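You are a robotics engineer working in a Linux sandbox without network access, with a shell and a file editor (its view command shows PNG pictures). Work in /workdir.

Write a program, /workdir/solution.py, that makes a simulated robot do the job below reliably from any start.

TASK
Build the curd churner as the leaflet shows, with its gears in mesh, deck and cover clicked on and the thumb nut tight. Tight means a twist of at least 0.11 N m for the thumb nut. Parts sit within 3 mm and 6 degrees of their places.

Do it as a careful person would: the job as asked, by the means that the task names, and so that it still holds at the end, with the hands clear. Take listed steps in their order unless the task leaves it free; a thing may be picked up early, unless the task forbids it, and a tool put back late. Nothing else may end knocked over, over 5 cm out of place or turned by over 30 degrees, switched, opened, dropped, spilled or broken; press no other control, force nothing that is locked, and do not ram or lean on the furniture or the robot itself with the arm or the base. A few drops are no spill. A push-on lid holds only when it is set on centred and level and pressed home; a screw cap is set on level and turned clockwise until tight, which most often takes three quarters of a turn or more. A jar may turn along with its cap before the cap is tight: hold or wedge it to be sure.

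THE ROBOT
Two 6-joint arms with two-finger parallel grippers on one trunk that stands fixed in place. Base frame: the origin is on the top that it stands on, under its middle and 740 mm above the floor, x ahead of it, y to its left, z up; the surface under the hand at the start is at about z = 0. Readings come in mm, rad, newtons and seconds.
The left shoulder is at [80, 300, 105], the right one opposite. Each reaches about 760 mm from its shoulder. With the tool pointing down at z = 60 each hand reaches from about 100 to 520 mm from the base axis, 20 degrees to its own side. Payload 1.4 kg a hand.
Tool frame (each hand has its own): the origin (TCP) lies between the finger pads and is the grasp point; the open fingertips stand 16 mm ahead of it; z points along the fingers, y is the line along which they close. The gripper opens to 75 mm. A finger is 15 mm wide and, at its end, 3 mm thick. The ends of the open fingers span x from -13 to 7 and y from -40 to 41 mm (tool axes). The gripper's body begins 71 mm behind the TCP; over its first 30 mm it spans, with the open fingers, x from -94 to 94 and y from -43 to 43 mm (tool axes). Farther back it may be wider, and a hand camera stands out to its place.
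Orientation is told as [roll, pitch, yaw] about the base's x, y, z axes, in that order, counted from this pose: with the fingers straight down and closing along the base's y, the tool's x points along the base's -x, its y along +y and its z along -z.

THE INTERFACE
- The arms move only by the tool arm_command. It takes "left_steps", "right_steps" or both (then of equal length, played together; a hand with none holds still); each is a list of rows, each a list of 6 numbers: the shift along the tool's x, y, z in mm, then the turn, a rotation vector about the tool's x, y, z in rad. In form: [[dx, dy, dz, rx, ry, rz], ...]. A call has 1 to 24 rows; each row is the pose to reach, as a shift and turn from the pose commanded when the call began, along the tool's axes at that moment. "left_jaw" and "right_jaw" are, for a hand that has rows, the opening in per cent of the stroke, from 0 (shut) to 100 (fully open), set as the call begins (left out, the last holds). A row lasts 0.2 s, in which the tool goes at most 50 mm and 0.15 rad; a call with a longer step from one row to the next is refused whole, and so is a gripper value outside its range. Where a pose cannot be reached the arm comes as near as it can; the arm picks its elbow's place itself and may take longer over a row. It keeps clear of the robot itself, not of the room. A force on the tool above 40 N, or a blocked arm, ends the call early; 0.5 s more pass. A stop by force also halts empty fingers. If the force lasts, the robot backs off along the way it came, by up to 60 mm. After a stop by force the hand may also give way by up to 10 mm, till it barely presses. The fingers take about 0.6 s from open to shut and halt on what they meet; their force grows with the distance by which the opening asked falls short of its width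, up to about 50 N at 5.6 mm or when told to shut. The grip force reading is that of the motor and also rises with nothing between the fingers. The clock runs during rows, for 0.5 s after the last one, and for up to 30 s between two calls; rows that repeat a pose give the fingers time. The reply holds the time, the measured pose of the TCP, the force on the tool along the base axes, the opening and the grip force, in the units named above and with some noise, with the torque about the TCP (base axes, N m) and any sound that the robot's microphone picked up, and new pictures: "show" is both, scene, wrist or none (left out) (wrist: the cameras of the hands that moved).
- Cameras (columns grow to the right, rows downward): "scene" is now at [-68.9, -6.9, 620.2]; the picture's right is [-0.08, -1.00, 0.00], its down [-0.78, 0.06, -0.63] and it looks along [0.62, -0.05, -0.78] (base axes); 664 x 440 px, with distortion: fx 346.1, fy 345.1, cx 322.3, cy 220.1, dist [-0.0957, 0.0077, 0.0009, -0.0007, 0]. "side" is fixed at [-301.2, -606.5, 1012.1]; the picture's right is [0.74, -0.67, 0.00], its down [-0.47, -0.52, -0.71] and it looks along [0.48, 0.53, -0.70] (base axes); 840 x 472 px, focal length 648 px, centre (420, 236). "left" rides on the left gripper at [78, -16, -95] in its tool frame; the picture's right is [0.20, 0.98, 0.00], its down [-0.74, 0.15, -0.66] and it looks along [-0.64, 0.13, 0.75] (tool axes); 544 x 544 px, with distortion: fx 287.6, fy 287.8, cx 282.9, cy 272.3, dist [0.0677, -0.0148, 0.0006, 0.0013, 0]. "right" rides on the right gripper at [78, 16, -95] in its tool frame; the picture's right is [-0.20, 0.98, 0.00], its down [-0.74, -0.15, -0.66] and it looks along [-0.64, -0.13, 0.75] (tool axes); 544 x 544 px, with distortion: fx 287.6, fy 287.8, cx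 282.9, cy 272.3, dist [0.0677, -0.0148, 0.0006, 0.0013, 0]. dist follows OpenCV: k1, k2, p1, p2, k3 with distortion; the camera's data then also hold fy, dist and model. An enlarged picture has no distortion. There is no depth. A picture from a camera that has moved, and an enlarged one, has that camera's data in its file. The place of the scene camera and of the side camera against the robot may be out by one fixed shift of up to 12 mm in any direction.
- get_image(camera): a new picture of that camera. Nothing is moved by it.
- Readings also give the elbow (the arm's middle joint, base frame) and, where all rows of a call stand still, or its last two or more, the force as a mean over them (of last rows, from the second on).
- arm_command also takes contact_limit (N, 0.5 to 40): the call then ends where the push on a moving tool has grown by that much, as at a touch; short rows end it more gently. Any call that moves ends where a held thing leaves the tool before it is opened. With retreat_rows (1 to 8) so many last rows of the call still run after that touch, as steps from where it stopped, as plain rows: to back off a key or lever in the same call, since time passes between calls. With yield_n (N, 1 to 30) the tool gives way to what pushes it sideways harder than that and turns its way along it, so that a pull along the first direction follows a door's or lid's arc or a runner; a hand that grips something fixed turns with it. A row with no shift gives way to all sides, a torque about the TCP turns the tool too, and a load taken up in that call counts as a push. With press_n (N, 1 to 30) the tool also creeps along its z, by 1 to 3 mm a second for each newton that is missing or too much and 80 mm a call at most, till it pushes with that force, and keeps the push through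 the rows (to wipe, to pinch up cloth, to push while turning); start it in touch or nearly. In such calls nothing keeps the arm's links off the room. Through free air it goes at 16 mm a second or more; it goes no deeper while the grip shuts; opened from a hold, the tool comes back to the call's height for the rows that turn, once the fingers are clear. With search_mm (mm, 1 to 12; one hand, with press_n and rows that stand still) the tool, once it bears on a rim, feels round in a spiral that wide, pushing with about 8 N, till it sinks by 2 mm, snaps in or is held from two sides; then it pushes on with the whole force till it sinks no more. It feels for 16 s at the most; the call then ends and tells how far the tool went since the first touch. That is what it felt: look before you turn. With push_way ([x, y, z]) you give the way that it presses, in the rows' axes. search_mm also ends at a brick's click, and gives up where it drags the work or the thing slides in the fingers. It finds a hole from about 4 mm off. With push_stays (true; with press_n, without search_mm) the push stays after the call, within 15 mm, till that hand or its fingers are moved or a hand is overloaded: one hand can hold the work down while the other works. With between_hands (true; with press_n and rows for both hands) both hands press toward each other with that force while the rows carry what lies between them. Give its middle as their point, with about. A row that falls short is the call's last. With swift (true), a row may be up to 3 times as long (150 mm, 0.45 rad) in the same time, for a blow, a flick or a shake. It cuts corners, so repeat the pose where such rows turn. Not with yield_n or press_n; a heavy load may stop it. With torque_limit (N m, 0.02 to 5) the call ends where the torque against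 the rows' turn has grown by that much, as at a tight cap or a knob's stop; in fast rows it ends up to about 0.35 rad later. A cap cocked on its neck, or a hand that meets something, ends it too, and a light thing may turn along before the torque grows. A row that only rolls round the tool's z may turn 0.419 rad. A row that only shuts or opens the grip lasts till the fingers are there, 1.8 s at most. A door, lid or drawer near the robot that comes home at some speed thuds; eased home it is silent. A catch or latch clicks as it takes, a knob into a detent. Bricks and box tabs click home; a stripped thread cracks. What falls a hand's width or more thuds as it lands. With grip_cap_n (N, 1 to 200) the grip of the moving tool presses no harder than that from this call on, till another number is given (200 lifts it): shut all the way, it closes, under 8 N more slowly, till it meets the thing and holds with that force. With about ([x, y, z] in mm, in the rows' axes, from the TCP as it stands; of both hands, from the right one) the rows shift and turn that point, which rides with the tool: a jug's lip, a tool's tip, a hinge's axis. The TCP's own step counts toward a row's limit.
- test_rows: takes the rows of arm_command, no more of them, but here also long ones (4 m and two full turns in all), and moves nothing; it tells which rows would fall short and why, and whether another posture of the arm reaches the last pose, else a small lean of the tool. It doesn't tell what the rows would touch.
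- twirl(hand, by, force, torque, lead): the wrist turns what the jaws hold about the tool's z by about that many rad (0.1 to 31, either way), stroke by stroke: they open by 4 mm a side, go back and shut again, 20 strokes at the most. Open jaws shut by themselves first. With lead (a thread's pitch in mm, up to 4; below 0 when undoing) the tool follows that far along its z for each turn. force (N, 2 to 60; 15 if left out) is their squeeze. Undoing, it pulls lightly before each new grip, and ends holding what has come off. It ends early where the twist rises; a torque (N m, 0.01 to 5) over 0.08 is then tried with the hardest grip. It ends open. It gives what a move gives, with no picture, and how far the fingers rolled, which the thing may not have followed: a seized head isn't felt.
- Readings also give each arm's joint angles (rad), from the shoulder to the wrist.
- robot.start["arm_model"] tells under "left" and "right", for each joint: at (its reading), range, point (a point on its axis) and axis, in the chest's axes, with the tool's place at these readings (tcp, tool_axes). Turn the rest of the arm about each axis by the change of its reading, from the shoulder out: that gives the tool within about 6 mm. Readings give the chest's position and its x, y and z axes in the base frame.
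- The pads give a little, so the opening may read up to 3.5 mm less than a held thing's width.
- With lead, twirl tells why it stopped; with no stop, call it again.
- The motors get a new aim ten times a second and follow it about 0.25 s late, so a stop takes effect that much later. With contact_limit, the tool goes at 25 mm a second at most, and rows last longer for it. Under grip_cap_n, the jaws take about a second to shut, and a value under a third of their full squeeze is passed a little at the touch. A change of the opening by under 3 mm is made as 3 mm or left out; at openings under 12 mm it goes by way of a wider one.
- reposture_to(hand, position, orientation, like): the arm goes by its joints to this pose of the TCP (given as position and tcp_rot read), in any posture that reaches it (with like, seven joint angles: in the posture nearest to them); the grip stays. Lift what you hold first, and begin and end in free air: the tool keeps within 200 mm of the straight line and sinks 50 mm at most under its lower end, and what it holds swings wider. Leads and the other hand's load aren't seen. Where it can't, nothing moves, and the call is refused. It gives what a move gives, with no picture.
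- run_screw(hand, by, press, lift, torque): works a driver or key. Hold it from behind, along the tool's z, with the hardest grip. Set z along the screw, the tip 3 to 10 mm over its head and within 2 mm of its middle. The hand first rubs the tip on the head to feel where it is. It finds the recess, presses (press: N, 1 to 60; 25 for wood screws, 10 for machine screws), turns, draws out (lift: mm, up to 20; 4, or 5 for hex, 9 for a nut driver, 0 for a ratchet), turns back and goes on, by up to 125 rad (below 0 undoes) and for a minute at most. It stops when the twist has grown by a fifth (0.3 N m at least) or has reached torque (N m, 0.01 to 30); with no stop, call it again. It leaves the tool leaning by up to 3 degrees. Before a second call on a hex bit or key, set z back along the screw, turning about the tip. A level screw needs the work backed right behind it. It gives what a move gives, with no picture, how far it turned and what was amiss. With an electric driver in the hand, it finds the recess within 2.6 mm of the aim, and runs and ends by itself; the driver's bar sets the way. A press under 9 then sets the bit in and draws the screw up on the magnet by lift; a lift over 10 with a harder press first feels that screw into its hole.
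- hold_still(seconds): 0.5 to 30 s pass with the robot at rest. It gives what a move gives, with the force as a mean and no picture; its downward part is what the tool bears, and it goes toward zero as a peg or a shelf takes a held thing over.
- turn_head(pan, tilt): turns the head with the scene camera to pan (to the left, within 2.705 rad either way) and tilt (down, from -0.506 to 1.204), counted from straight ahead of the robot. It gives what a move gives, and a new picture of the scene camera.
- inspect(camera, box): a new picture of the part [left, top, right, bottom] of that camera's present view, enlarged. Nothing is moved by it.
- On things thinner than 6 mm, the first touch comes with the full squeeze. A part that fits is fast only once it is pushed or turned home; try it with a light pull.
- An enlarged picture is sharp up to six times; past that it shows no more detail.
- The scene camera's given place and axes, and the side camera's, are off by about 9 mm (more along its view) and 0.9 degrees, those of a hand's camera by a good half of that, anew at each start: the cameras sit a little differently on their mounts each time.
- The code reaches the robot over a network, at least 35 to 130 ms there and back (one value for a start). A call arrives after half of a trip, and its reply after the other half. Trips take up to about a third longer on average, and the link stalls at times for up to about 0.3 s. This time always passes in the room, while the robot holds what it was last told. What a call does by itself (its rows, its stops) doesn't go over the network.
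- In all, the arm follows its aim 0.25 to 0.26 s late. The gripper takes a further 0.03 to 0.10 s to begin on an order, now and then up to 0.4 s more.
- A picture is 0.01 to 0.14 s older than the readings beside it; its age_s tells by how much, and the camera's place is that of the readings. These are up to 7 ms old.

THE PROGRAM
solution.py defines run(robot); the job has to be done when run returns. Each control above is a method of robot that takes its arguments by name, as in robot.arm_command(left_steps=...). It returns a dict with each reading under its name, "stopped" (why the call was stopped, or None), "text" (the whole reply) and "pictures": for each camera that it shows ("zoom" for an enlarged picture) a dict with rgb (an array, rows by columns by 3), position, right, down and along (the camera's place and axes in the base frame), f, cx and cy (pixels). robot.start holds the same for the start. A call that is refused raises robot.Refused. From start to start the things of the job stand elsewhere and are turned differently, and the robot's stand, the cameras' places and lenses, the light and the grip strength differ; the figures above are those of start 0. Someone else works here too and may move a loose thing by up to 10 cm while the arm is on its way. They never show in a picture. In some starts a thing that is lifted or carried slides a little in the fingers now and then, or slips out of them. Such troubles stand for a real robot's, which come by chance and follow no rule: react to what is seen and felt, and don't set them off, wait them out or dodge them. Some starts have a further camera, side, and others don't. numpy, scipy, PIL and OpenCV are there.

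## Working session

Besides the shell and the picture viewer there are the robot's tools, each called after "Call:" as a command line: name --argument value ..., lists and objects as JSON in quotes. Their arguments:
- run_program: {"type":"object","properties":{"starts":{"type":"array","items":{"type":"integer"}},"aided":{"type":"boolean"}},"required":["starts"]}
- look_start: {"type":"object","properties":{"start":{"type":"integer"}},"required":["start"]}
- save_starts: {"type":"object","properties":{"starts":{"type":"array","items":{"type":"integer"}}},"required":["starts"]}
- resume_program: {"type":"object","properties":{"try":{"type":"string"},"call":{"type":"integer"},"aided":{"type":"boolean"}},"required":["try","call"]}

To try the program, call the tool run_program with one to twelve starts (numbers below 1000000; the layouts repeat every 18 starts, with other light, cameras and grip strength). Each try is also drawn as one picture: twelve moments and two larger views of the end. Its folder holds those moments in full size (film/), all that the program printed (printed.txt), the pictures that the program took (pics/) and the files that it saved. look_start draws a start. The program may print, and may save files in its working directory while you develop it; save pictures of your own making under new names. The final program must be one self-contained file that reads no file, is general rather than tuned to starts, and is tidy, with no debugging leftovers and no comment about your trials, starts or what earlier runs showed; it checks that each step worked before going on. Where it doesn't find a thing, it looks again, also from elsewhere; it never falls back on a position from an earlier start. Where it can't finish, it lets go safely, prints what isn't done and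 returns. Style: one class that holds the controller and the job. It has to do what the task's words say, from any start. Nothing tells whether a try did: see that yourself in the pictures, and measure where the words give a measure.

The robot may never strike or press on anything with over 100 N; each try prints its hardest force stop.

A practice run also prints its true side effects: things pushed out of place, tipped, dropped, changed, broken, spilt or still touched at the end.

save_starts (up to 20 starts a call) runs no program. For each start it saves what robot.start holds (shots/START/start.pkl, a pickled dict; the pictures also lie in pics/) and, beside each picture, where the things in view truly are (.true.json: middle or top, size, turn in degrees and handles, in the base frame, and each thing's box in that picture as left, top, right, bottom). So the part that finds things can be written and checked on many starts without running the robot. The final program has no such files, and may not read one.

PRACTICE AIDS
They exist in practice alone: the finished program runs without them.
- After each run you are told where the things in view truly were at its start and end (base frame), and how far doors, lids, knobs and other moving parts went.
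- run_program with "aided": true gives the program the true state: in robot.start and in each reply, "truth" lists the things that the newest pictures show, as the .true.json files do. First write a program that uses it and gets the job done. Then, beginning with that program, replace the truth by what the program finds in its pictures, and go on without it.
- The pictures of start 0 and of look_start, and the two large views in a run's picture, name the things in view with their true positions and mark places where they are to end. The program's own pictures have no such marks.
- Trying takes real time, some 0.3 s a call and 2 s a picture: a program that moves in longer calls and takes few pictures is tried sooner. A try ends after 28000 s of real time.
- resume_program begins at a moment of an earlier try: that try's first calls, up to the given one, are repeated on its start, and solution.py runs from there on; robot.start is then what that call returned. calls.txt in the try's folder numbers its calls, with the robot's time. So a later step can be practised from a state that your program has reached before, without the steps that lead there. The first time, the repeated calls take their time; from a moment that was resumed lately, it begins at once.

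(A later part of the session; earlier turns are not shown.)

```bash
cd /workdir && sed -n 1750,2060p final.py
```

```text
        """The tool's pose that holds a part over its seat: shifted and tilted toward the arm, and turned."""
        part = raised(self.jar.pose @ step.seat, height)
        centre = carry(part, mouth)
        inward = unit((arm.points[0] - centre) * [1, 1, 0])
        return (frame(aside * inward) @ spin(tilt * np.cross(Z, inward), centre) @ spin(yaw * Z, centre) @ part
                @ inverse(arm.grip))

    def height(self, arm, step):
        """How high the held part is over its seat."""
        return (self.tool(arm) @ arm.grip)[2, 3] - (self.jar.pose @ step.seat)[2, 3]

    def line_up(self, arm, step, gate):
        """Bring the held part just over a gate, by looking and correcting."""
        def goal():
            height = gate.height + 2.5 + gate.radius * gate.tilt
            return self.offered(arm, step, height, gate.mouth, gate.aside, gate.tilt)

        self.glide(arm, raised(goal(), 1), 5)
        for _ in range(3):
            self.look_at_jar(arm)
            mouth = carry(arm.grip, gate.mouth)
            miss = np.linalg.norm((carry(goal(), mouth) - carry(self.tool(arm), mouth))[:2])
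            self.home_in(arm, goal(), mouth)
            if miss < 3:
                break

    def feel(self, arm, step, gate, rows):
        """Lead the held part at a gate. A row is its height over the gate, its shift toward the arm, the shares of
        the gate's tilt and twist, and the forces downward and away from the arm."""
        tools = [self.offered(arm, step, max(gate.height + height, -0.5), gate.mouth, aside, tilt * gate.tilt,
                              twist * gate.twist) for height, aside, tilt, twist, _, _ in rows]
        mouth = carry(self.tool(arm) @ arm.grip, gate.mouth)
        outward = unit((mouth - arm.points[0]) * [1, 1, 0])
        pushes = [lead_for_push(arm, arm.joints, mouth, away * outward - down * Z) for *_, down, away in rows]
        self.follow(arm, readings_for(arm, np.array(tools), arm.joints), False, np.array(pushes))

    def enter(self, arm, step, gate):
        """Lower the held part through a gate under a light push."""
        dip, parts = gate.radius * gate.tilt, np.linspace(0.2, 1, 5)
        rows = [(height, gate.aside, 1, 0, down, 0)
                for height, down in ((dip + 1, 0), (dip - 0.5, 0), (-1, 0.5), (-2, 1))]
        if gate.tilt:
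            rows += [(-2 - part, gate.aside - (gate.aside + 3) * part, 1, 0, 2, 1.5 * part) for part in (*parts, 1)]
            rows += [(-3 - 2 * part, 1.5 * part - 3, 1 - part, 0, 2 + 2 * part, 1.5 - 0.75 * part) for part in parts]
        else:
            rows.append((-3.5, 0, 0, 0, 1.5, 0))
        self.feel(arm, step, gate, rows + [(-5, 0, 0, 0, 2, 0)])
        if gate.twist and self.height(arm, step) > gate.height - 2.5:
            self.feel(arm, step, gate, [(-5, 0, 0, part, 2, 0) for part in (0.5, 1, 0.5, 0, -0.5, -1, -0.5, 0)])

    def push_home(self, arm, step):
        """Press the held part into its seat; one that clicks, ever harder till it does. Returns whether it is home."""
        self.glide(arm, self.offered(arm, step, -1), 2.5, free=False)
        for force in (23, 28, 33) if step.clicks else (3,):
            self.press(arm, force, (self.tool(arm) @ arm.grip)[:3, 3])
            if step.clicks and 'snap' in self.heard:
                return True
            if self.height(arm, step) > 2 + step.clicks:
                return False
        return not step.clicks

    def insert(self, arm, step):
        """Bring the held part into its seat; a click or the depth that it reaches tells that it is there."""
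        step.seat = inverse(self.jar.pose) @ self.best_goal(arm, *self.seats(step), step.over)
        goal, other = self.offered(arm, step, step.over + 4), self.other(arm)
        away = 280 if other.side * (goal - self.jar.pose)[1, 3] > 40 else 230
        if other.watching:
            self.watch(other, away)
        self.travel(arm, raised(goal, SLIDE))
        self.check_grip(arm)
        self.watch(other, away)
        if step.over > step.gates[0].height + 15:
            self.glide(arm, self.offered(arm, step, step.over + 4))
            self.look_at_jar(arm)
            self.glide(arm, self.offered(arm, step, step.over))
        gates, last = step.gates, step.gates[-1].height
        for _ in range(5 + len(gates)):
            self.line_up(arm, step, gates[0])
            self.enter(arm, step, gates[0])
            through = self.height(arm, step) < max(last - 3, last / 2) or step.clicks and len(gates) == 1
            if through and self.push_home(arm, step):
                return
            gates = [gate for gate in step.gates if gate.height < self.height(arm, step) + 3] or step.gates[-1:]
        raise RuntimeError('the %s does not go in' % step.kind.name)

    def mount(self, step, part):
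        """Count a part as being in its seat."""
        step.part, part.pose = part, self.jar.pose @ step.seat
        self.loose = [thing for thing in self.loose if thing is not part]

    def advance(self, step):
        """Carry a step's part once: into its seat, or to where it can be taken better."""
        arm = next((arm for arm in self.arms if arm.held), None) or self.fetch(step)
        if not arm.chances:
            return self.set_down(arm)
        arm.chances -= 1
        self.insert(arm, step)
        self.mount(step, arm.held)
        if step.kind is NUT:
            arm.held = None
            return self.tighten(arm, step)
        if step.kind is CRANK:
            step.seat = frame(step.place)
            self.glide(arm, self.offered(arm, step, 0), 3, free=False)
        self.release(arm, step.part, arm.width + 8)
        if step.clicks:
            self.check_seat(arm, step)
        else:
            self.confirm(arm, step)
        if step.kind is COVER:
            self.check_seat(arm, self.step_of(BIG_GEAR))

    def holds_on_nut(self, arm, step):
        """The poses in which an arm can hold the nut on its post, in clockwise order."""
        centre = carry(self.jar.pose @ step.seat, 8 * Z)
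        way = centre - arm.points[0]
        tools = np.array([pointing(centre, np.arctan2(way[1], way[0]) + yaw, 0.46) @ frame(Z * (5 - TIP))
                          for yaw in np.linspace(1.3, -1.3, 41)])
        return tools[np.isfinite(strain(arm, tools))]

    def wind(self, arm, tool, centre, angles, **options):
        """Turn the nut clockwise from a pose of the tool, pressing on it so that the jar stays.

        Returns whether the turn was stopped, and the twist at its end."""
        tools = np.array([spin(-Z * angle, centre) @ tool for angle in angles])
        path = readings_for(arm, tools[:max(1, np.isfinite(strain(arm, tools)).cumprod().sum())], arm.joints)
        pushes = np.array([11 * lead_for_push(arm, joints, centre) for joints in path])
        return self.follow(arm, path, False, pushes, **options), self.reply[arm.hand + '_wrist_torque'][2]

    def stroke(self, arm, step):
        """Grip the nut and run it down as far as the wrist goes; where it resists, twist it. Returns if it is tight."""
        tool, centre = self.tool(arm), carry(self.jar.pose @ step.seat, 8 * Z)
        self.follow(arm, [arm.joints] * 5, False, np.outer([0, 0, 0, 6, 11], lead_for_push(arm, arm.joints, centre)),
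                    opening=0)
        if abs(arm.opening - 24.6) > 1.5:
            raise RuntimeError('the fingers have missed the thumb nut')
        stopped, twist = self.wind(arm, tool, centre, np.arange(1, 22) * 0.125, torque_limit=0.15)
        turns = wrapped(yaw_of(tool @ inverse(self.tool(arm))) - 1) / (2 * np.pi) + 1 / (2 * np.pi)
        step.seat[2, 3] = max(step.seat[2, 3] - turns, step.place[2] - THREAD)
        if stopped or twist > 0.2:
            tool = self.tool(arm)
            for count in range(1, 9):
                twist = self.wind(arm, tool, centre, 0.03 * (count + np.array([-0.5, 0, 0, 0])))[1]
                if twist > TIGHT or count > 1 and twist < 0.17:
                    break
        return twist > TIGHT

    def tighten(self, arm, step):
        """Turn the nut, which is between the fingers, stroke by stroke till it is tight."""
        for count in range(34):
            self.tight = self.stroke(arm, step)
            if self.tight:
                self.drive(arm, [arm.joints + arm.sag] * 2)
                self.release(arm, step.part, 38)
                return self.check_nut(arm, step)
            tools = self.holds_on_nut(arm, step)
            nearest = np.linalg.norm(tools - self.tool(arm), axis=(1, 2)).argmin()
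            tools = tools[np.linspace(nearest, 0, nearest // 4 + 2).round().astype(int)]
            self.follow(arm, [arm.joints, *readings_for(arm, tools, arm.joints)], opening=38, swift=True)
            if count % 5 == 1:
                self.check_nut(arm, step)
                self.glide(arm, self.holds_on_nut(arm, step)[0])
        raise RuntimeError('the thumb nut does not get tight')

    def check_nut(self, arm, step):
        """See how far the nut has come down its post."""
        height = self.confirm(arm, step)
        step.seat = raised(step.seat, height)
        if self.tight and step.seat[2, 3] > step.place[2] - THREAD + 2:
            self.tight = False
            raise RuntimeError('the thumb nut is stuck above its seat')

    def return_to_nut(self, step):
        arm = max(self.arms, key=lambda arm: len(self.holds_on_nut(arm, step)))
        self.travel(arm, above(self.holds_on_nut(arm, step)[0], step.part), 38)
        self.watch(self.other(arm))
        self.check_nut(arm, step)
        self.glide(arm, self.holds_on_nut(arm, step)[0])
        self.tighten(arm, step)

    def find_knob(self, step):
        """Roughly how the crank is turned: where on its round the head sees the most orange."""
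        yaws = np.radians(np.arange(-180, 180, 2))
        poses = self.turned(step, yaws)
        view = self.scene_view([body(CRANK, pose) for pose in poses[::10]])
        blur = 5 * view.f / np.linalg.norm(self.jar.pose[:3, 3] - view.rig.pose[:3, 3])
        columns, rows = np.clip(project(view, (poses @ [*CRANK.mark, 1])[:, :3]), 0, view.size - 1).astype(int).T
        return yaws[cv2.GaussianBlur(view.tone[..., 1], (0, 0), blur)[rows, columns].argmax()]

    def lead_crank(self, step, goal):
        """Take the crank by its knob and lead it round to an angle."""
        grips = grips_of(step.part, True)
        grips.costs[grips.pinches[:, 0] == 0] = np.inf
        plan = self.best_carry(step.part, grips, self.turned(step, [goal]), np.zeros(1), 20, None)
        if not plan:
            raise RuntimeError('there is no way to take the crank by its knob')
        arm = plan.arm
        self.park(self.other(arm))
        self.travel(arm, above(plan.tool, step.part), plan.width + 16)
        self.look_at_jar(arm)
        self.glide(arm, step.part.pose @ plan.grip)
        self.home_in(arm, step.part.pose @ plan.grip, carry(inverse(plan.grip), plan.pinch))
        self.jaws(arm, 0)
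        arc = np.linspace(yaw_of(step.seat), goal, int(abs(goal - yaw_of(step.seat)) / 0.035) + 3)
        self.follow(arm, readings_for(arm, self.turned(step, [*arc, goal]) @ plan.grip, arm.joints), False)
        step.seat = frame(step.place, turn(Z * goal))
        self.place_jar(self.jar.pose)
        self.release(arm, step.part, plan.width + 8)

    def point_crank(self):
        """The crank turns freely; see that it still points as the leaflet shows, or bring it back."""
        step = self.step_of(CRANK)
        for _ in range(7):
            for arm in self.arms:
                self.watch(arm)
            step.seat = frame(step.place, turn(Z * self.find_knob(step)))
            if self.check_seat(self.arms[0], step) is None:
                raise RuntimeError('the crank is not seen')
            astray = yaw_of(step.seat)
            if abs(astray) < 0.06:
                return
            self.lead_crank(step, astray - np.sign(astray) * min(abs(astray) + PLAY_OF_CRANK, 0.8))
        raise RuntimeError('the crank stays turned aside')

    # The job

    def take_stock(self, step=None):
        """Find the churner and the loose parts anew; the part of the given step may have stayed on the churner."""
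        self.loose, self.upset = [arm.held for arm in self.arms if arm.held], True
        for arm in self.arms:
            self.park(arm)
            if arm.held:
                arm.held.pose = self.tool(arm) @ arm.grip
        self.jar, self.upset = None, False
        self.survey(self.panorama(), True)
        if step and step.seat is not None and self.jar and any(kind is step.kind for kind in self.missing()):
            for arm in self.arms:
                self.watch(arm)
            height = self.check_seat(self.arms[0], step)
            if height is not None:
                self.loose.append(body(step.kind, raised(self.jar.pose @ step.seat, height)))
                if height < 2 and not step.clicks:
                    self.mount(step, self.loose[-1])
        self.search()

    def recover(self, step):
        """Let go of what is no longer carried, and see where everything is."""
        for arm in self.arms:
            if arm.held and step.clicks and 'snap' in self.heard:
                self.mount(step, arm.held)
                arm.held = None
            if not arm.held or arm.opening < arm.width - 5:
                arm.held = None
                self.jaws(arm, arm.opening + 14)
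        self.take_stock(step)

    def carry_out(self, step):
        """Work at a step till it is done, picking up again after each trouble."""
        troubled = False
        for _ in range(9):
            try:
                if troubled:
                    self.recover(step)
                    troubled = False
                if not step.part:
                    self.advance(step)
                elif step.kind is NUT and not self.tight:
                    self.return_to_nut(step)
                if self.tight:
                    return self.point_crank()
                if step.part and step.kind is not NUT:
                    return
            except TROUBLES as trouble:
                print('Trying again: %s.' % trouble)
                troubled = True
        raise RuntimeError('too much went wrong at the %s' % ('crank' if self.tight else step.kind.name))

    def clear_away(self):
        """Put down what is held, and take the hands away."""
        for arm in self.arms:
            try:
                if arm.held and arm.opening > arm.width - 5:
                    self.set_down(arm)
                else:
                    arm.held = None
                    self.jaws(arm, arm.opening + 14)
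                self.park(arm)
            except TROUBLES as trouble:
                print('The %s hand stays where it is: %s.' % (arm.hand, trouble))

    def build(self):
        try:
            self.get_ready()
            for step in self.steps:
                self.carry_out(step)
            print('The churner is built and its thumb nut is tight.')
        except TROUBLES as trouble:
            undone = [step.kind.name for step in self.steps if not step.part]
            undone += ['tightening the nut'] * (not self.tight)
            print('Giving up: %s. Not done: %s.' % (trouble, ', '.join(undone) or 'pointing the crank'))
        self.clear_away()


def run(robot):
    cv2.setNumThreads(1)
    Churner(robot).build()
```

```bash
cd /workdir && for s in 173 175 178; do echo "=== $s"; grep -n -i -B6 -A3 -E "slid|slipped" runs/057_start$s/log.txt | cut -c1-220 | head -40; done; cat runs/057_start173/printed.txt | tail -5
```

```text
=== 173
205-#393 t637 off [0.5 -0.7 10.2 -0.6 -1.0 -0.1]
206-#393 t637 off [0.5 -0.7 10.2 -0.6 -1.0 -0.1]
207-#393 t637 off [0.5 -0.7 10.2 -0.6 -1.0 -0.1]
208-#393 t637 off [0.5 -0.7 10.2 -0.6 -1.0 -0.1]
209-#393 t637 SNAP
210-#396 t638 o084 grip cover 49/371 [5.0 0.2 14.2 1.5 4.0 -1.3]
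211:#396 t638 TROUBLE the cover has slid down between the fingers
212-#411 t666 found jar 0.78 [339.3 74.1 74.1] 0.09
213-#411 t666 found crank 0.85 [192.2 330.7 14.5] 0.00
214-#411 t666 found thumb nut 0.70 [395.8 -250.8 16.3] 0.00
=== 175
=== 178
121-#240 t390 STEP big gear left True 5.28 18 20.00
122-#248 t417 o056 look big gear 85/1246 80/265 [0.5 0.1 0.1 0.1 -0.1 -0.0 0.3 -0.2 -0.7 65.2]
123-#252 t422 o057 look big gear 85/1269 [0.2 0.1 -0.6 0.1 0.0 0.0 -0.6 0.2 0.6 -0.1]
124-#254 t426 gripped 15.90 18
125-#256 t427 o058 grip big gear 87/1293 [-0.4 0.9 0.5 0.7 -0.6 0.6]
126-#260 t434 o059 grip big gear 75/841 [-0.6 0.8 19.6 -1.2 -9.5 -0.0]
127:#260 t434 TROUBLE the big gear has slid down between the fingers
128-#273 t451 found jar 0.78 [361.9 89.3 74.1] 0.09
129-#273 t451 found crank 0.78 [237.8 424.7 21.3] 16.99
130-#273 t451 found cover 0.58 [408.4 -91.1 18.0] 0.02
Trying again: the cover is not where it was.
Trying again: the cover has slid down between the fingers.
The churner is built and its thumb nut is tight.
calls 728 real 2511
```

Call:
run_program --starts '[220,221,222,223,224,225,226,227,228,229,230,231]'

```text
start 220: the program ran to its end; ended at 1086 s after 619 calls; force stops 0; side effects: none; picture: runs/058_start220/film.png
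truly, at the start (base frame, mm): churner beater middle [96.0, 84.0, 12.0], turned 81.0 degrees; small gear middle [221.0, 172.0, 18.0], turned -143.0 degrees; churner beater middle [252.0, 488.0, 12.0], turned 179.0 degrees; small gear middle [147.0, -177.0, 9.0], turned -175.0 degrees; big gear middle [177.0, 9.0, 32.0], turned 12.0 degrees; churner crank middle [209.0, 363.0, 24.0], turned 178.0 degrees; gear deck middle [376.0, 252.0, 43.0], turned 73.0 degrees; gear cover middle [410.0, -93.0, 18.0], turned -72.0 degrees; thumb nut middle [383.0, -213.0, 17.0], turned -151.0 degrees; purple stock tumbler middle [630.0, -425.0, 45.0], turned 90.0 degrees; churner work board middle [325.0, 40.0, 12.0], turned -90.0 degrees; churner jar middle [295.0, 40.0, 44.0], turned -90.0 degrees; churner leaflet middle [597.0, 67.0, 133.0], turned -91.0 degrees; blue stock tumbler middle [535.0, 575.0, 45.0], turned 90.0 degrees; red stock tumbler middle [625.0, -510.0, 45.0], turned 90.0 degrees; yellow stock tumbler middle [635.0, 505.0, 45.0], turned 90.0 degrees
truly, at the end (base frame, mm): churner beater middle [277.0, 54.0, 58.0], turned 102.0 degrees; small gear middle [313.0, 54.0, 92.0], turned 166.0 degrees; churner beater middle [313.0, 54.0, 58.0], turned 76.0 degrees; small gear middle [278.0, 55.0, 92.0], turned -79.0 degrees; big gear middle [295.0, 20.0, 106.0], turned 34.0 degrees; churner crank middle [296.0, -5.0, 131.0], turned -88.0 degrees; gear deck middle [295.0, 34.0, 107.0], turned -91.0 degrees; gear cover middle [295.0, 34.0, 108.0], turned -91.0 degrees; thumb nut middle [295.0, 20.0, 137.0], turned -123.0 degrees
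The churner is built and its thumb nut is tight.

start 221: the program ran to its end; ended at 980 s after 600 calls; force stops 0; side effects: none; picture: runs/058_start221/film.png
truly, at the start (base frame, mm): churner beater middle [242.0, 272.0, 51.0], turned -122.0 degrees; small gear middle [234.0, -253.0, 18.0], turned -54.0 degrees; churner beater middle [248.0, 94.0, 51.0], turned 28.0 degrees; small gear middle [297.0, -354.0, 18.0], turned -119.0 degrees; big gear middle [200.0, -33.0, 27.0], turned 124.0 degrees; churner crank middle [200.0, 189.0, 15.0], turned -109.0 degrees; gear deck middle [472.0, -57.0, 43.0], turned 107.0 degrees; gear cover middle [403.0, -214.0, 18.0], turned 86.0 degrees; thumb nut middle [487.0, -250.0, 17.0], turned 171.0 degrees; churner jar middle [345.0, -10.0, 44.0], turned -90.0 degrees; blue stock tumbler middle [585.0, 525.0, 45.0], turned 90.0 degrees; churner work board middle [375.0, -10.0, 12.0], turned -90.0 degrees; yellow stock tumbler middle [685.0, 455.0, 45.0], turned 90.0 degrees; purple stock tumbler middle [680.0, -475.0, 45.0], turned 90.0 degrees; green stock tumbler middle [670.0, 540.0, 45.0], turned 90.0 degrees; churner leaflet middle [650.0, -3.0, 133.0], turned -90.0 degrees
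truly, at the end (base frame, mm): churner beater middle [329.0, 9.0, 58.0], turned 160.0 degrees; small gear middle [329.0, 9.0, 92.0], turned -19.0 degrees; churner beater middle [364.0, 7.0, 58.0], turned -15.0 degrees; small gear middle [365.0, 8.0, 92.0], turned -104.0 degrees; big gear middle [345.0, -26.0, 106.0], turned 29.0 degrees; churner crank middle [344.0, -51.0, 131.0], turned -92.0 degrees; gear deck middle [345.0, -12.0, 107.0], turned -93.0 degrees; gear cover middle [345.0, -12.0, 108.0], turned -93.0 degrees; thumb nut middle [345.0, -26.0, 137.0], turned -162.0 degrees
Trying again: the deck is not where it was.
The churner is built and its thumb nut is tight.

start 222: the program ran to its end; ended at 1022 s after 635 calls; force stops 0; side effects: none; picture: runs/058_start222/film.png
truly, at the start (base frame, mm): churner beater middle [235.0, -100.0, 51.0], turned -60.0 degrees; small gear middle [310.0, -366.0, 18.0], turned 56.0 degrees; churner beater middle [248.0, 269.0, 51.0], turned -117.0 degrees; small gear middle [217.0, -235.0, 14.0], turned 61.0 degrees; big gear middle [229.0, -340.0, 32.0], turned 86.0 degrees; churner crank middle [293.0, 362.0, 24.0], turned -34.0 degrees; gear deck middle [467.0, 153.0, 43.0], turned 77.0 degrees; gear cover middle [464.0, -223.0, 18.0], turned 9.0 degrees; thumb nut middle [476.0, -358.0, 17.0], turned -52.0 degrees; churner jar middle [345.0, -10.0, 44.0], turned -90.0 degrees; blue stock tumbler middle [585.0, 525.0, 45.0], turned 90.0 degrees; churner work board middle [375.0, -10.0, 12.0], turned -90.0 degrees; yellow stock tumbler middle [685.0, 455.0, 45.0], turned 90.0 degrees; purple stock tumbler middle [680.0, -475.0, 45.0], turned 90.0 degrees; green stock tumbler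 middle [670.0, 540.0, 45.0], turned 90.0 degrees; churner leaflet middle [648.0, -10.0, 133.0], turned -90.0 degrees
truly, at the end (base frame, mm): churner beater middle [327.0, 5.0, 58.0], turned -32.0 degrees; small gear middle [362.0, 6.0, 92.0], turned 117.0 degrees; churner beater middle [362.0, 5.0, 58.0], turned -148.0 degrees; small gear middle [326.0, 5.0, 92.0], turned -128.0 degrees; big gear middle [345.0, -29.0, 106.0], turned 89.0 degrees; churner crank middle [345.0, -54.0, 131.0], turned -89.0 degrees; gear deck middle [345.0, -15.0, 107.0], turned -90.0 degrees; gear cover middle [345.0, -15.0, 108.0], turned -90.0 degrees; thumb nut middle [345.0, -29.0, 137.0], turned -18.0 degrees
The churner is built and its thumb nut is tight.

start 223: the program ran to its end; ended at 1061 s after 615 calls; force stops 0; side effects: none; picture: runs/058_start223/film.png
truly, at the start (base frame, mm): churner beater middle [154.0, 70.0, 12.0], turned -93.0 degrees; small gear middle [195.0, -157.0, 9.0], turned 101.0 degrees; churner beater middle [303.0, 313.0, 51.0], turned -120.0 degrees; small gear middle [242.0, -328.0, 18.0], turned 106.0 degrees; big gear middle [185.0, -73.0, 23.0], turned -42.0 degrees; churner crank middle [192.0, 222.0, 15.0], turned 54.0 degrees; gear deck middle [425.0, 160.0, 43.0], turned -90.0 degrees; gear cover middle [408.0, -174.0, 18.0], turned 29.0 degrees; thumb nut middle [459.0, -304.0, 17.0], turned -56.0 degrees; churner jar middle [345.0, -10.0, 44.0], turned -90.0 degrees; blue stock tumbler middle [585.0, 525.0, 45.0], turned 90.0 degrees; churner work board middle [375.0, -10.0, 12.0], turned -90.0 degrees; yellow stock tumbler middle [685.0, 455.0, 45.0], turned 90.0 degrees; purple stock tumbler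 middle [680.0, -475.0, 45.0], turned 90.0 degrees; green stock tumbler middle [670.0, 540.0, 45.0], turned 90.0 degrees; churner leaflet middle [646.0, 4.0, 133.0], turned -92.0 degrees
truly, at the end (base frame, mm): churner beater middle [330.0, 8.0, 58.0], turned -79.0 degrees; small gear middle [365.0, 7.0, 92.0], turned 164.0 degrees; churner beater middle [365.0, 7.0, 58.0], turned 166.0 degrees; small gear middle [330.0, 8.0, 92.0], turned -173.0 degrees; big gear middle [347.0, -27.0, 106.0], turned -88.0 degrees; churner crank middle [347.0, -52.0, 131.0], turned -90.0 degrees; gear deck middle [347.0, -13.0, 107.0], turned -91.0 degrees; gear cover middle [347.0, -13.0, 108.0], turned -91.0 degrees; thumb nut middle [347.0, -27.0, 137.0], turned 1.0 degrees
Trying again: the small gear is not where it was.
The churner is built and its thumb nut is tight.

start 224: the program ran to its end; ended at 990 s after 591 calls; force stops 0; side effects: none; picture: runs/058_start224/film.png
truly, at the start (base frame, mm): churner beater middle [261.0, 103.0, 51.0], turned 46.0 degrees; small gear middle [235.0, 188.0, 18.0], turned 163.0 degrees; churner beater middle [239.0, 394.0, 51.0], turned 47.0 degrees; small gear middle [231.0, 35.0, 18.0], turned -132.0 degrees; big gear middle [244.0, -200.0, 32.0], turned 36.0 degrees; churner crank middle [210.0, 278.0, 21.0], turned -19.0 degrees; gear deck middle [342.0, 272.0, 43.0], turned 69.0 degrees; gear cover middle [374.0, -134.0, 18.0], turned -29.0 degrees; thumb nut middle [469.0, -247.0, 17.0], turned -50.0 degrees; churner jar middle [345.0, 90.0, 44.0], turned -90.0 degrees; churner work board middle [375.0, 90.0, 12.0], turned -90.0 degrees; purple stock tumbler middle [680.0, -375.0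, 45.0], turned 90.0 degrees; churner leaflet middle [648.0, 90.0, 133.0], turned -90.0 degrees; red stock tumbler middle [675.0, -460.0, 45.0], turned 90.0 degrees; blue stock tumbler middle [585.0, 625.0, 45.0], turned 90.0 degrees; yellow stock tumbler middle [685.0, 555.0, 45.0], turned 90.0 degrees
truly, at the end (base frame, mm): churner beater middle [327.0, 106.0, 58.0], turned 65.0 degrees; small gear middle [327.0, 106.0, 92.0], turned 60.0 degrees; churner beater middle [363.0, 104.0, 58.0], turned -79.0 degrees; small gear middle [363.0, 104.0, 92.0], turned -84.0 degrees; big gear middle [343.0, 71.0, 106.0], turned 89.0 degrees; churner crank middle [342.0, 45.0, 131.0], turned -93.0 degrees; gear deck middle [344.0, 85.0, 107.0], turned -94.0 degrees; gear cover middle [344.0, 85.0, 108.0], turned -94.0 degrees; thumb nut middle [343.0, 71.0, 137.0], turned -6.0 degrees
The churner is built and its thumb nut is tight.

start 225: the program ran to its end; ended at 940 s after 595 calls; force stops 0; side effects: none; picture: runs/058_start225/film.png
truly, at the start (base frame, mm): churner beater middle [256.0, 30.0, 51.0], turned -143.0 degrees; small gear middle [250.0, 223.0, 18.0], turned 24.0 degrees; churner beater middle [257.0, 421.0, 51.0], turned 118.0 degrees; small gear middle [205.0, -135.0, 9.0], turned -95.0 degrees; big gear middle [229.0, -243.0, 32.0], turned -56.0 degrees; churner crank middle [189.0, 155.0, 15.0], turned 20.0 degrees; gear deck middle [413.0, 277.0, 43.0], turned -54.0 degrees; gear cover middle [454.0, -126.0, 18.0], turned -140.0 degrees; thumb nut middle [413.0, -305.0, 13.0], turned 25.0 degrees; churner jar middle [345.0, 90.0, 44.0], turned -90.0 degrees; churner work board middle [375.0, 90.0, 12.0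], turned -90.0 degrees; purple stock tumbler middle [680.0, -375.0, 45.0], turned 90.0 degrees; churner leaflet middle [652.0, 115.0, 133.0], turned -90.0 degrees; red stock tumbler middle [675.0, -460.0, 45.0], turned 90.0 degrees; blue stock tumbler middle [585.0, 625.0, 45.0], turned 90.0 degrees; yellow stock tumbler middle [685.0, 555.0, 45.0], turned 90.0 degrees
truly, at the end (base frame, mm): churner beater middle [366.0, 108.0, 58.0], turned -165.0 degrees; small gear middle [365.0, 108.0, 92.0], turned 15.0 degrees; churner beater middle [330.0, 109.0, 58.0], turned 11.0 degrees; small gear middle [330.0, 109.0, 92.0], turned -81.0 degrees; big gear middle [348.0, 74.0, 106.0], turned -91.0 degrees; churner crank middle [346.0, 48.0, 131.0], turned -93.0 degrees; gear deck middle [348.0, 88.0, 107.0], turned -91.0 degrees; gear cover middle [348.0, 88.0, 108.0], turned -91.0 degrees; thumb nut middle [347.0, 74.0, 137.0], turned -147.0 degrees
The churner is built and its thumb nut is tight.

start 226: the program ran to its end; ended at 1296 s after 736 calls; force stops 0; side effects: none; picture: runs/058_start226/film.png
truly, at the start (base frame, mm): churner beater middle [147.0, 222.0, 12.0], turned 117.0 degrees; small gear middle [301.0, 194.0, 18.0], turned -40.0 degrees; churner beater middle [208.0, 373.0, 42.0], turned 9.0 degrees; small gear middle [236.0, 88.0, 18.0], turned -115.0 degrees; big gear middle [210.0, -171.0, 29.0], turned -150.0 degrees; churner crank middle [310.0, 377.0, 24.0], turned 32.0 degrees; gear deck middle [433.0, 282.0, 43.0], turned 39.0 degrees; gear cover middle [355.0, -63.0, 18.0], turned -70.0 degrees; thumb nut middle [362.0, -255.0, 17.0], turned 160.0 degrees; churner jar middle [345.0, 90.0,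 44.0], turned -90.0 degrees; churner work board middle [375.0, 90.0, 12.0], turned -90.0 degrees; purple stock tumbler middle [680.0, -375.0, 45.0], turned 90.0 degrees; churner leaflet middle [645.0, 114.0, 133.0], turned -91.0 degrees; red stock tumbler middle [675.0, -460.0, 45.0], turned 90.0 degrees; blue stock tumbler middle [585.0, 625.0, 45.0], turned 90.0 degrees; yellow stock tumbler middle [685.0, 555.0, 45.0], turned 90.0 degrees
truly, at the end (base frame, mm): churner beater middle [327.0, 103.0, 58.0], turned 96.0 degrees; small gear middle [327.0, 103.0, 92.0], turned 7.0 degrees; churner beater middle [362.0, 103.0, 58.0], turned -49.0 degrees; small gear middle [363.0, 103.0, 92.0], turned -137.0 degrees; big gear middle [345.0, 69.0, 106.0], turned -31.0 degrees; churner crank middle [345.0, 43.0, 131.0], turned -89.0 degrees; gear deck middle [345.0, 83.0, 107.0], turned -89.0 degrees; gear cover middle [345.0, 83.0, 108.0], turned -90.0 degrees; thumb nut middle [345.0, 69.0, 137.0], turned -154.0 degrees
The churner is built and its thumb nut is tight.

start 227: the program ran to its end; ended at 1108 s after 702 calls; force stops 0; side effects: none; picture: runs/058_start227/film.png
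truly, at the start (base frame, mm): churner beater middle [192.0, 105.0, 42.0], turned 139.0 degrees; small gear middle [209.0, -210.0, 9.0], turned 79.0 degrees; churner beater middle [304.0, 229.0, 51.0], turned -2.0 degrees; small gear middle [234.0, -88.0, 18.0], turned -132.0 degrees; big gear middle [216.0, 12.0, 30.0], turned -31.0 degrees; churner crank middle [194.0, 344.0, 15.0], turned 42.0 degrees; gear deck middle [442.0, 275.0, 43.0], turned -91.0 degrees; gear cover middle [353.0, -85.0, 18.0], turned -28.0 degrees; thumb nut middle [406.0, -234.0, 17.0], turned 20.0 degrees; churner jar middle [345.0, 90.0, 44.0], turned -90.0 degrees; churner work board middle [375.0, 90.0, 12.0], turned -90.0 degrees; purple stock tumbler middle [680.0, -375.0, 45.0], turned 90.0 degrees; churner leaflet middle [652.0, 80.0, 133.0], turned -90.0 degrees; red stock tumbler middle [675.0, -460.0, 45.0], turned 90.0 degrees; blue stock tumbler middle [585.0, 625.0, 45.0], turned 90.0 degrees; yellow stock tumbler middle [685.0, 555.0, 45.0], turned 90.0 degrees
truly, at the end (base frame, mm): churner beater middle [328.0, 106.0, 58.0], turned 93.0 degrees; small gear middle [328.0, 107.0, 92.0], turned 91.0 degrees; churner beater middle [364.0, 106.0, 58.0], turned -83.0 degrees; small gear middle [364.0, 106.0, 92.0], turned -84.0 degrees; big gear middle [345.0, 72.0, 106.0], turned 92.0 degrees; churner crank middle [345.0, 47.0, 131.0], turned -90.0 degrees; gear deck middle [346.0, 86.0, 107.0], turned -90.0 degrees; gear cover middle [346.0, 86.0, 108.0], turned -91.0 degrees; thumb nut middle [346.0, 72.0, 137.0], turned 67.0 degrees
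Trying again: the cover has slid down between the fingers.
The churner is built and its thumb nut is tight.

start 228: the program ran to its end; ended at 1001 s after 608 calls; force stops 0; side effects: none; picture: runs/058_start228/film.png
truly, at the start (base frame, mm): churner beater middle [229.0, 139.0, 51.0], turned 148.0 degrees; small gear middle [242.0, -222.0, 18.0], turned 171.0 degrees; churner beater middle [263.0, -87.0, 51.0], turned -165.0 degrees; small gear middle [228.0, -154.0, 18.0], turned -167.0 degrees; big gear middle [306.0, -308.0, 32.0], turned -132.0 degrees; churner crank middle [299.0, 453.0, 11.0], turned -11.0 degrees; gear deck middle [480.0, 40.0, 43.0], turned -83.0 degrees; gear cover middle [446.0, -181.0, 18.0], turned 110.0 degrees; thumb nut middle [396.0, -316.0, 17.0], turned 103.0 degrees; churner jar middle [345.0, 40.0, 44.0], turned -90.0 degrees; churner work board middle [375.0, 40.0, 12.0], turned -90.0 degrees; purple stock tumbler middle [680.0, -425.0, 45.0], turned 90.0 degrees; blue stock tumbler middle [585.0, 575.0, 45.0], turned 90.0 degrees; churner leaflet middle [648.0, 40.0, 133.0], turned -90.0 degrees; red stock tumbler middle [675.0, -510.0, 45.0], turned 90.0 degrees; yellow stock tumbler middle [685.0, 505.0, 45.0], turned 90.0 degrees
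truly, at the end (base frame, mm): churner beater middle [363.0, 57.0, 58.0], turned 107.0 degrees; small gear middle [327.0, 57.0, 92.0], turned -168.0 degrees; churner beater middle [327.0, 57.0, 58.0], turned -168.0 degrees; small gear middle [363.0, 57.0, 92.0], turned -163.0 degrees; big gear middle [345.0, 23.0, 106.0], turned -90.0 degrees; churner crank middle [345.0, -3.0, 131.0], turned -92.0 degrees; gear deck middle [345.0, 37.0, 107.0], turned -90.0 degrees; gear cover middle [345.0, 37.0, 108.0], turned -90.0 degrees; thumb nut middle [345.0, 23.0, 137.0], turned 152.0 degrees
The churner is built and its thumb nut is tight.

start 229: the program ran to its end; ended at 957 s after 591 calls; force stops 0; side effects: none; picture: runs/058_start229/film.png
truly, at the start (base frame, mm): churner beater middle [290.0, 353.0, 51.0], turned -20.0 degrees; small gear middle [215.0, -191.0, 14.0], turned -141.0 degrees; churner beater middle [234.0, -115.0, 51.0], turned 57.0 degrees; small gear middle [247.0, -369.0, 18.0], turned -138.0 degrees; big gear middle [242.0, -29.0, 32.0], turned 111.0 degrees; churner crank middle [232.0, 247.0, 24.0], turned -82.0 degrees; gear deck middle [390.0, 150.0, 43.0], turned 28.0 degrees; gear cover middle [436.0, -151.0, 18.0], turned -80.0 degrees; thumb nut middle [452.0, -280.0, 17.0], turned -108.0 degrees; churner jar middle [345.0, -10.0, 44.0], turned -90.0 degrees; blue stock tumbler middle [585.0, 525.0, 45.0], turned 90.0 degrees; churner work board middle [375.0, -10.0, 12.0], turned -90.0 degrees; yellow stock tumbler middle [685.0, 455.0, 45.0], turned 90.0 degrees; purple stock tumbler middle [680.0, -475.0, 45.0], turned 90.0 degrees; churner leaflet middle [639.0, -11.0, 133.0], turned -90.0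 degrees; green stock tumbler middle [670.0, 540.0, 45.0], turned 90.0 degrees
truly, at the end (base frame, mm): churner beater middle [328.0, 5.0, 58.0], turned -108.0 degrees; small gear middle [328.0, 5.0, 92.0], turned -22.0 degrees; churner beater middle [364.0, 5.0, 58.0], turned 76.0 degrees; small gear middle [364.0, 5.0, 92.0], turned -16.0 degrees; big gear middle [346.0, -29.0, 106.0], turned 148.0 degrees; churner crank middle [346.0, -55.0, 131.0], turned -90.0 degrees; gear deck middle [346.0, -16.0, 107.0], turned -90.0 degrees; gear cover middle [346.0, -16.0, 108.0], turned -90.0 degrees; thumb nut middle [346.0, -30.0, 137.0], turned -55.0 degrees
The churner is built and its thumb nut is tight.

start 230: the program ran to its end; ended at 1151 s after 698 calls; force stops 0; side effects: none; picture: runs/058_start230/film.png
truly, at the start (base frame, mm): churner beater middle [147.0, 356.0, 12.0], turned -114.0 degrees; small gear middle [218.0, 66.0, 14.0], turned 19.0 degrees; churner beater middle [229.0, 215.0, 51.0], turned 51.0 degrees; small gear middle [316.0, -157.0, 18.0], turned -123.0 degrees; big gear middle [243.0, -200.0, 32.0], turned -170.0 degrees; churner crank middle [274.0, 433.0, 24.0], turned -124.0 degrees; gear deck middle [395.0, 219.0, 43.0], turned -78.0 degrees; gear cover middle [473.0, 40.0, 18.0], turned 98.0 degrees; thumb nut middle [472.0, -175.0, 17.0], turned -58.0 degrees; churner jar middle [345.0, 90.0, 44.0], turned -90.0 degrees; churner work board middle [375.0, 90.0, 12.0], turned -90.0 degrees; purple stock tumbler middle [680.0, -375.0, 45.0], turned 90.0 degrees; churner leaflet middle [648.0, 90.0, 133.0], turned -90.0 degrees; red stock tumbler middle [675.0, -460.0, 45.0], turned 90.0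 degrees; blue stock tumbler middle [585.0, 625.0, 45.0], turned 90.0 degrees; yellow stock tumbler middle [685.0, 555.0, 45.0], turned 90.0 degrees
truly, at the end (base frame, mm): churner beater middle [327.0, 106.0, 58.0], turned 43.0 degrees; small gear middle [363.0, 106.0, 92.0], turned 139.0 degrees; churner beater middle [363.0, 106.0, 58.0], turned 47.0 degrees; small gear middle [327.0, 106.0, 92.0], turned -46.0 degrees; big gear middle [345.0, 71.0, 106.0], turned -148.0 degrees; churner crank middle [345.0, 46.0, 131.0], turned -90.0 degrees; gear deck middle [345.0, 85.0, 107.0], turned -90.0 degrees; gear cover middle [345.0, 85.0, 108.0], turned -90.0 degrees; thumb nut middle [345.0, 71.0, 137.0], turned -29.0 degrees
Trying again: stopped in row 4 (left hand): the held thing left the tool; the commanded pose is now the measured one.
The churner is built and its thumb nut is tight.

start 231: the program ran to its end; ended at 987 s after 613 calls; force stops 0; side effects: none; picture: runs/058_start231/film.png
truly, at the start (base frame, mm): churner beater middle [236.0, 192.0, 51.0], turned 50.0 degrees; small gear middle [302.0, -290.0, 18.0], turned 177.0 degrees; churner beater middle [164.0, 328.0, 16.0], turned 83.0 degrees; small gear middle [197.0, -78.0, 9.0], turned -130.0 degrees; big gear middle [261.0, -349.0, 32.0], turned 176.0 degrees; churner crank middle [321.0, 357.0, 24.0], turned -140.0 degrees; gear deck middle [372.0, 154.0, 43.0], turned -79.0 degrees; gear cover middle [481.0, -29.0, 18.0], turned -83.0 degrees; thumb nut middle [447.0, -356.0, 17.0], turned 0.0 degrees; churner jar middle [345.0, -10.0, 44.0], turned -90.0 degrees; blue stock tumbler middle [585.0, 525.0, 45.0], turned 90.0 degrees; churner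 work board middle [375.0, -10.0, 12.0], turned -90.0 degrees; yellow stock tumbler middle [685.0, 455.0, 45.0], turned 90.0 degrees; purple stock tumbler middle [680.0, -475.0, 45.0], turned 90.0 degrees; green stock tumbler middle [670.0, 540.0, 45.0], turned 90.0 degrees; churner leaflet middle [648.0, -10.0, 133.0], turned -90.0 degrees
truly, at the end (base frame, mm): churner beater middle [361.0, 9.0, 58.0], turned -13.0 degrees; small gear middle [326.0, 9.0, 92.0], turned 158.0 degrees; churner beater middle [326.0, 9.0, 58.0], turned -108.0 degrees; small gear middle [361.0, 9.0, 92.0], turned -105.0 degrees; big gear middle [344.0, -25.0, 106.0], turned -87.0 degrees; churner crank middle [345.0, -51.0, 131.0], turned -87.0 degrees; gear deck middle [343.0, -11.0, 107.0], turned -90.0 degrees; gear cover middle [343.0, -11.0, 108.0], turned -90.0 degrees; thumb nut middle [343.0, -25.0, 137.0], turned 47.0 degrees
The churner is built and its thumb nut is tight.
```

View /workdir/runs/058_start230/film.png

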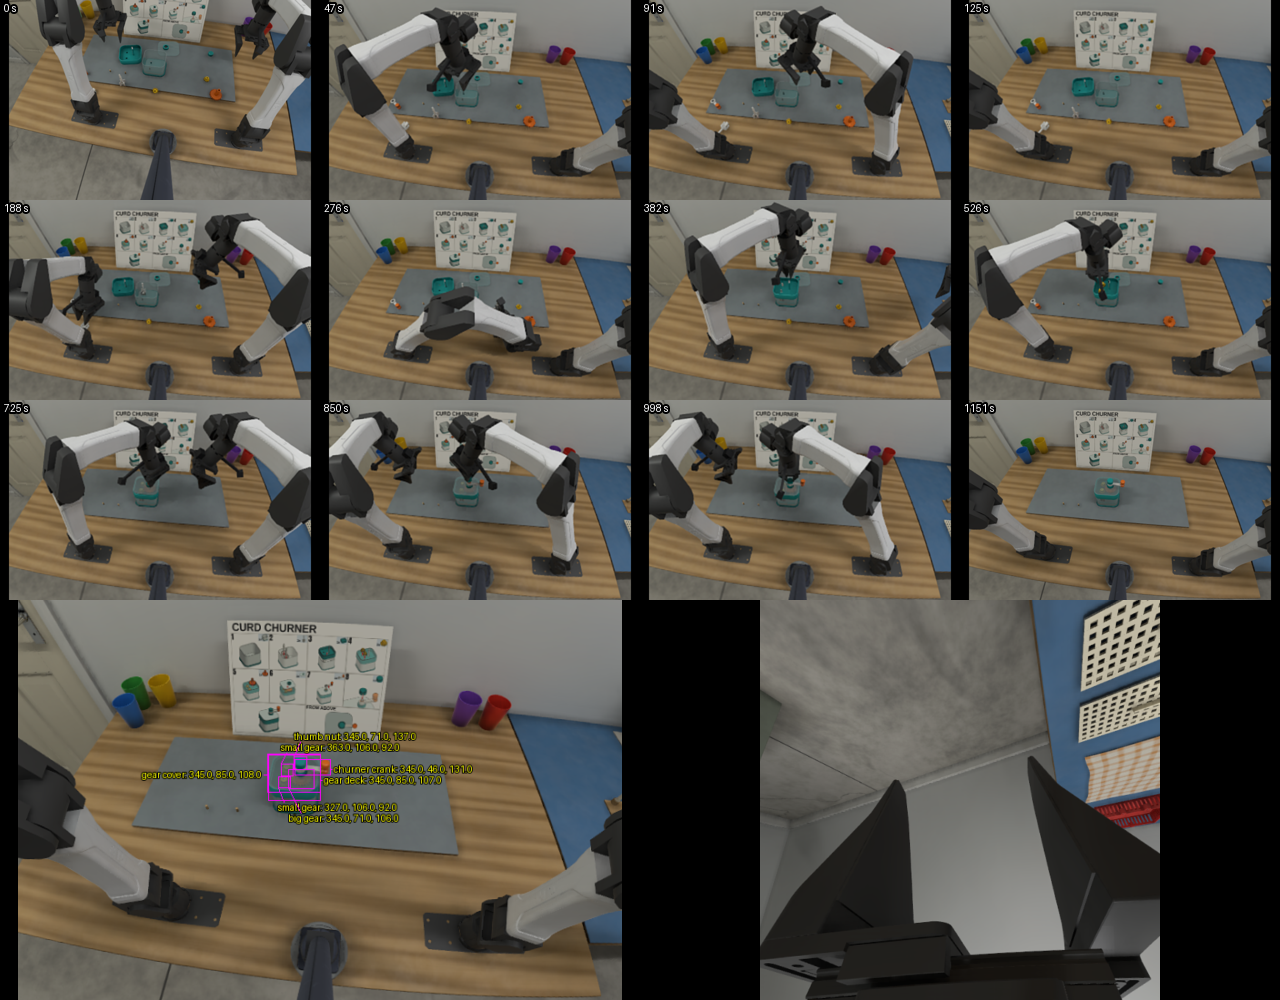

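```bash
cd /workdir && ls runs/058_start230 runs/058_start230/film && head -c 1500 runs/058_start230/calls.txt && grep -n -i -E "left the tool|thud" runs/058_start2*/calls.txt | cut -c1-260
```

```text
runs/058_start230:
calls.txt
film
film.png
pics
printed.txt
solution.py

runs/058_start230/film:
00_0s.png
01_47s.png
02_91s.png
03_125s.png
04_188s.png
05_276s.png
06_382s.png
07_526s.png
08_725s.png
09_850s.png
10_998s.png
11_1151s.png
1 1.1 s reposture_to
2 2.5 s arm_command
3 2.5 s inspect
4 8.1 s arm_command
5 11.3 s arm_command
6 12.3 s reposture_to
7 13.7 s arm_command
8 13.8 s inspect
9 19.3 s arm_command
10 22.5 s arm_command
11 23.7 s turn_head
12 23.8 s inspect
13 23.8 s inspect
14 23.9 s inspect
15 24.0 s inspect
16 24.1 s inspect
17 24.1 s inspect
18 24.2 s inspect
19 24.3 s inspect
20 42.0 s arm_command
21 47.4 s arm_command
22 47.4 s inspect
23 55.3 s arm_command
24 55.4 s inspect
25 63.1 s arm_command
26 63.2 s inspect
27 74.4 s arm_command
28 79.8 s arm_command
29 80.6 s arm_command
30 86.1 s arm_command
31 91.5 s arm_command
32 93.2 s arm_command
33 93.3 s inspect
34 100.9 s arm_command
35 100.9 s inspect
36 111.0 s arm_command
37 111.0 s inspect
38 118.2 s arm_command
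39 123.6 s arm_command
40 125.1 s arm_command
41 130.9 s arm_command
42 135.6 s arm_command
43 135.7 s inspect
44 135.8 s inspect
45 137.5 s arm_command
46 139.7 s arm_command
47 139.8 s inspect
48 139.9 s inspect
49 141.1 s arm_command
50 142.7 s arm_command
51 144.1 s arm_command
52 144.2 s inspect
53 145.5 s arm_command
54 149.9 s arm_command
55 150.0 s inspect
56 155.6 s arm_command
57 160.2 s arm_command
58 161.3 s arm_command
59 161.4 s inspect
60 161.6 s inspect
61 161.7 s inspect
62 161.8 s inspect
63 163.3 s arm_command
64 166.3 s arm_command
65 166.4 s inspect
66 166.6 s inspect
67 166.7 s inspect
68 166.8 s inspect
69 168.4 s arm_command
70 170.2 s arm_command
71 171.8 s arm_command
72 173.6 s arm_command
73 174.7 s
```

```bash
cd /workdir && python - <<'E'
import re
L=[l.split() for l in open('runs/058_start230/calls.txt')]
run=0
for i,l in enumerate(L):
    if l[3]=='inspect': run+=1
    else:
        if run>=8 or l[3]=='reposture_to': print(l, run)
        run=0
E
ls runs/058_start230/pics | wc -l; ls runs/058_start230/pics | sed -n 1,12p
```

```text
['1', '1.1', 's', 'reposture_to'] 0
['6', '12.3', 's', 'reposture_to'] 0
['20', '42.0', 's', 'arm_command'] 8
['113', '245.7', 's', 'arm_command'] 8
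['393', '650.8', 's', 'reposture_to'] 0
['407', '674.9', 's', 'arm_command'] 8
['474', '749.2', 's', 'arm_command'] 12
['647', '1063.1', 's', 'reposture_to'] 0
568
000_left.json
000_left.png
000_right.json
000_right.png
000_scene.json
000_scene.png
000_side.json
000_side.png
003_zoom.json
003_zoom.png
010_zoom.json
010_zoom.png
```

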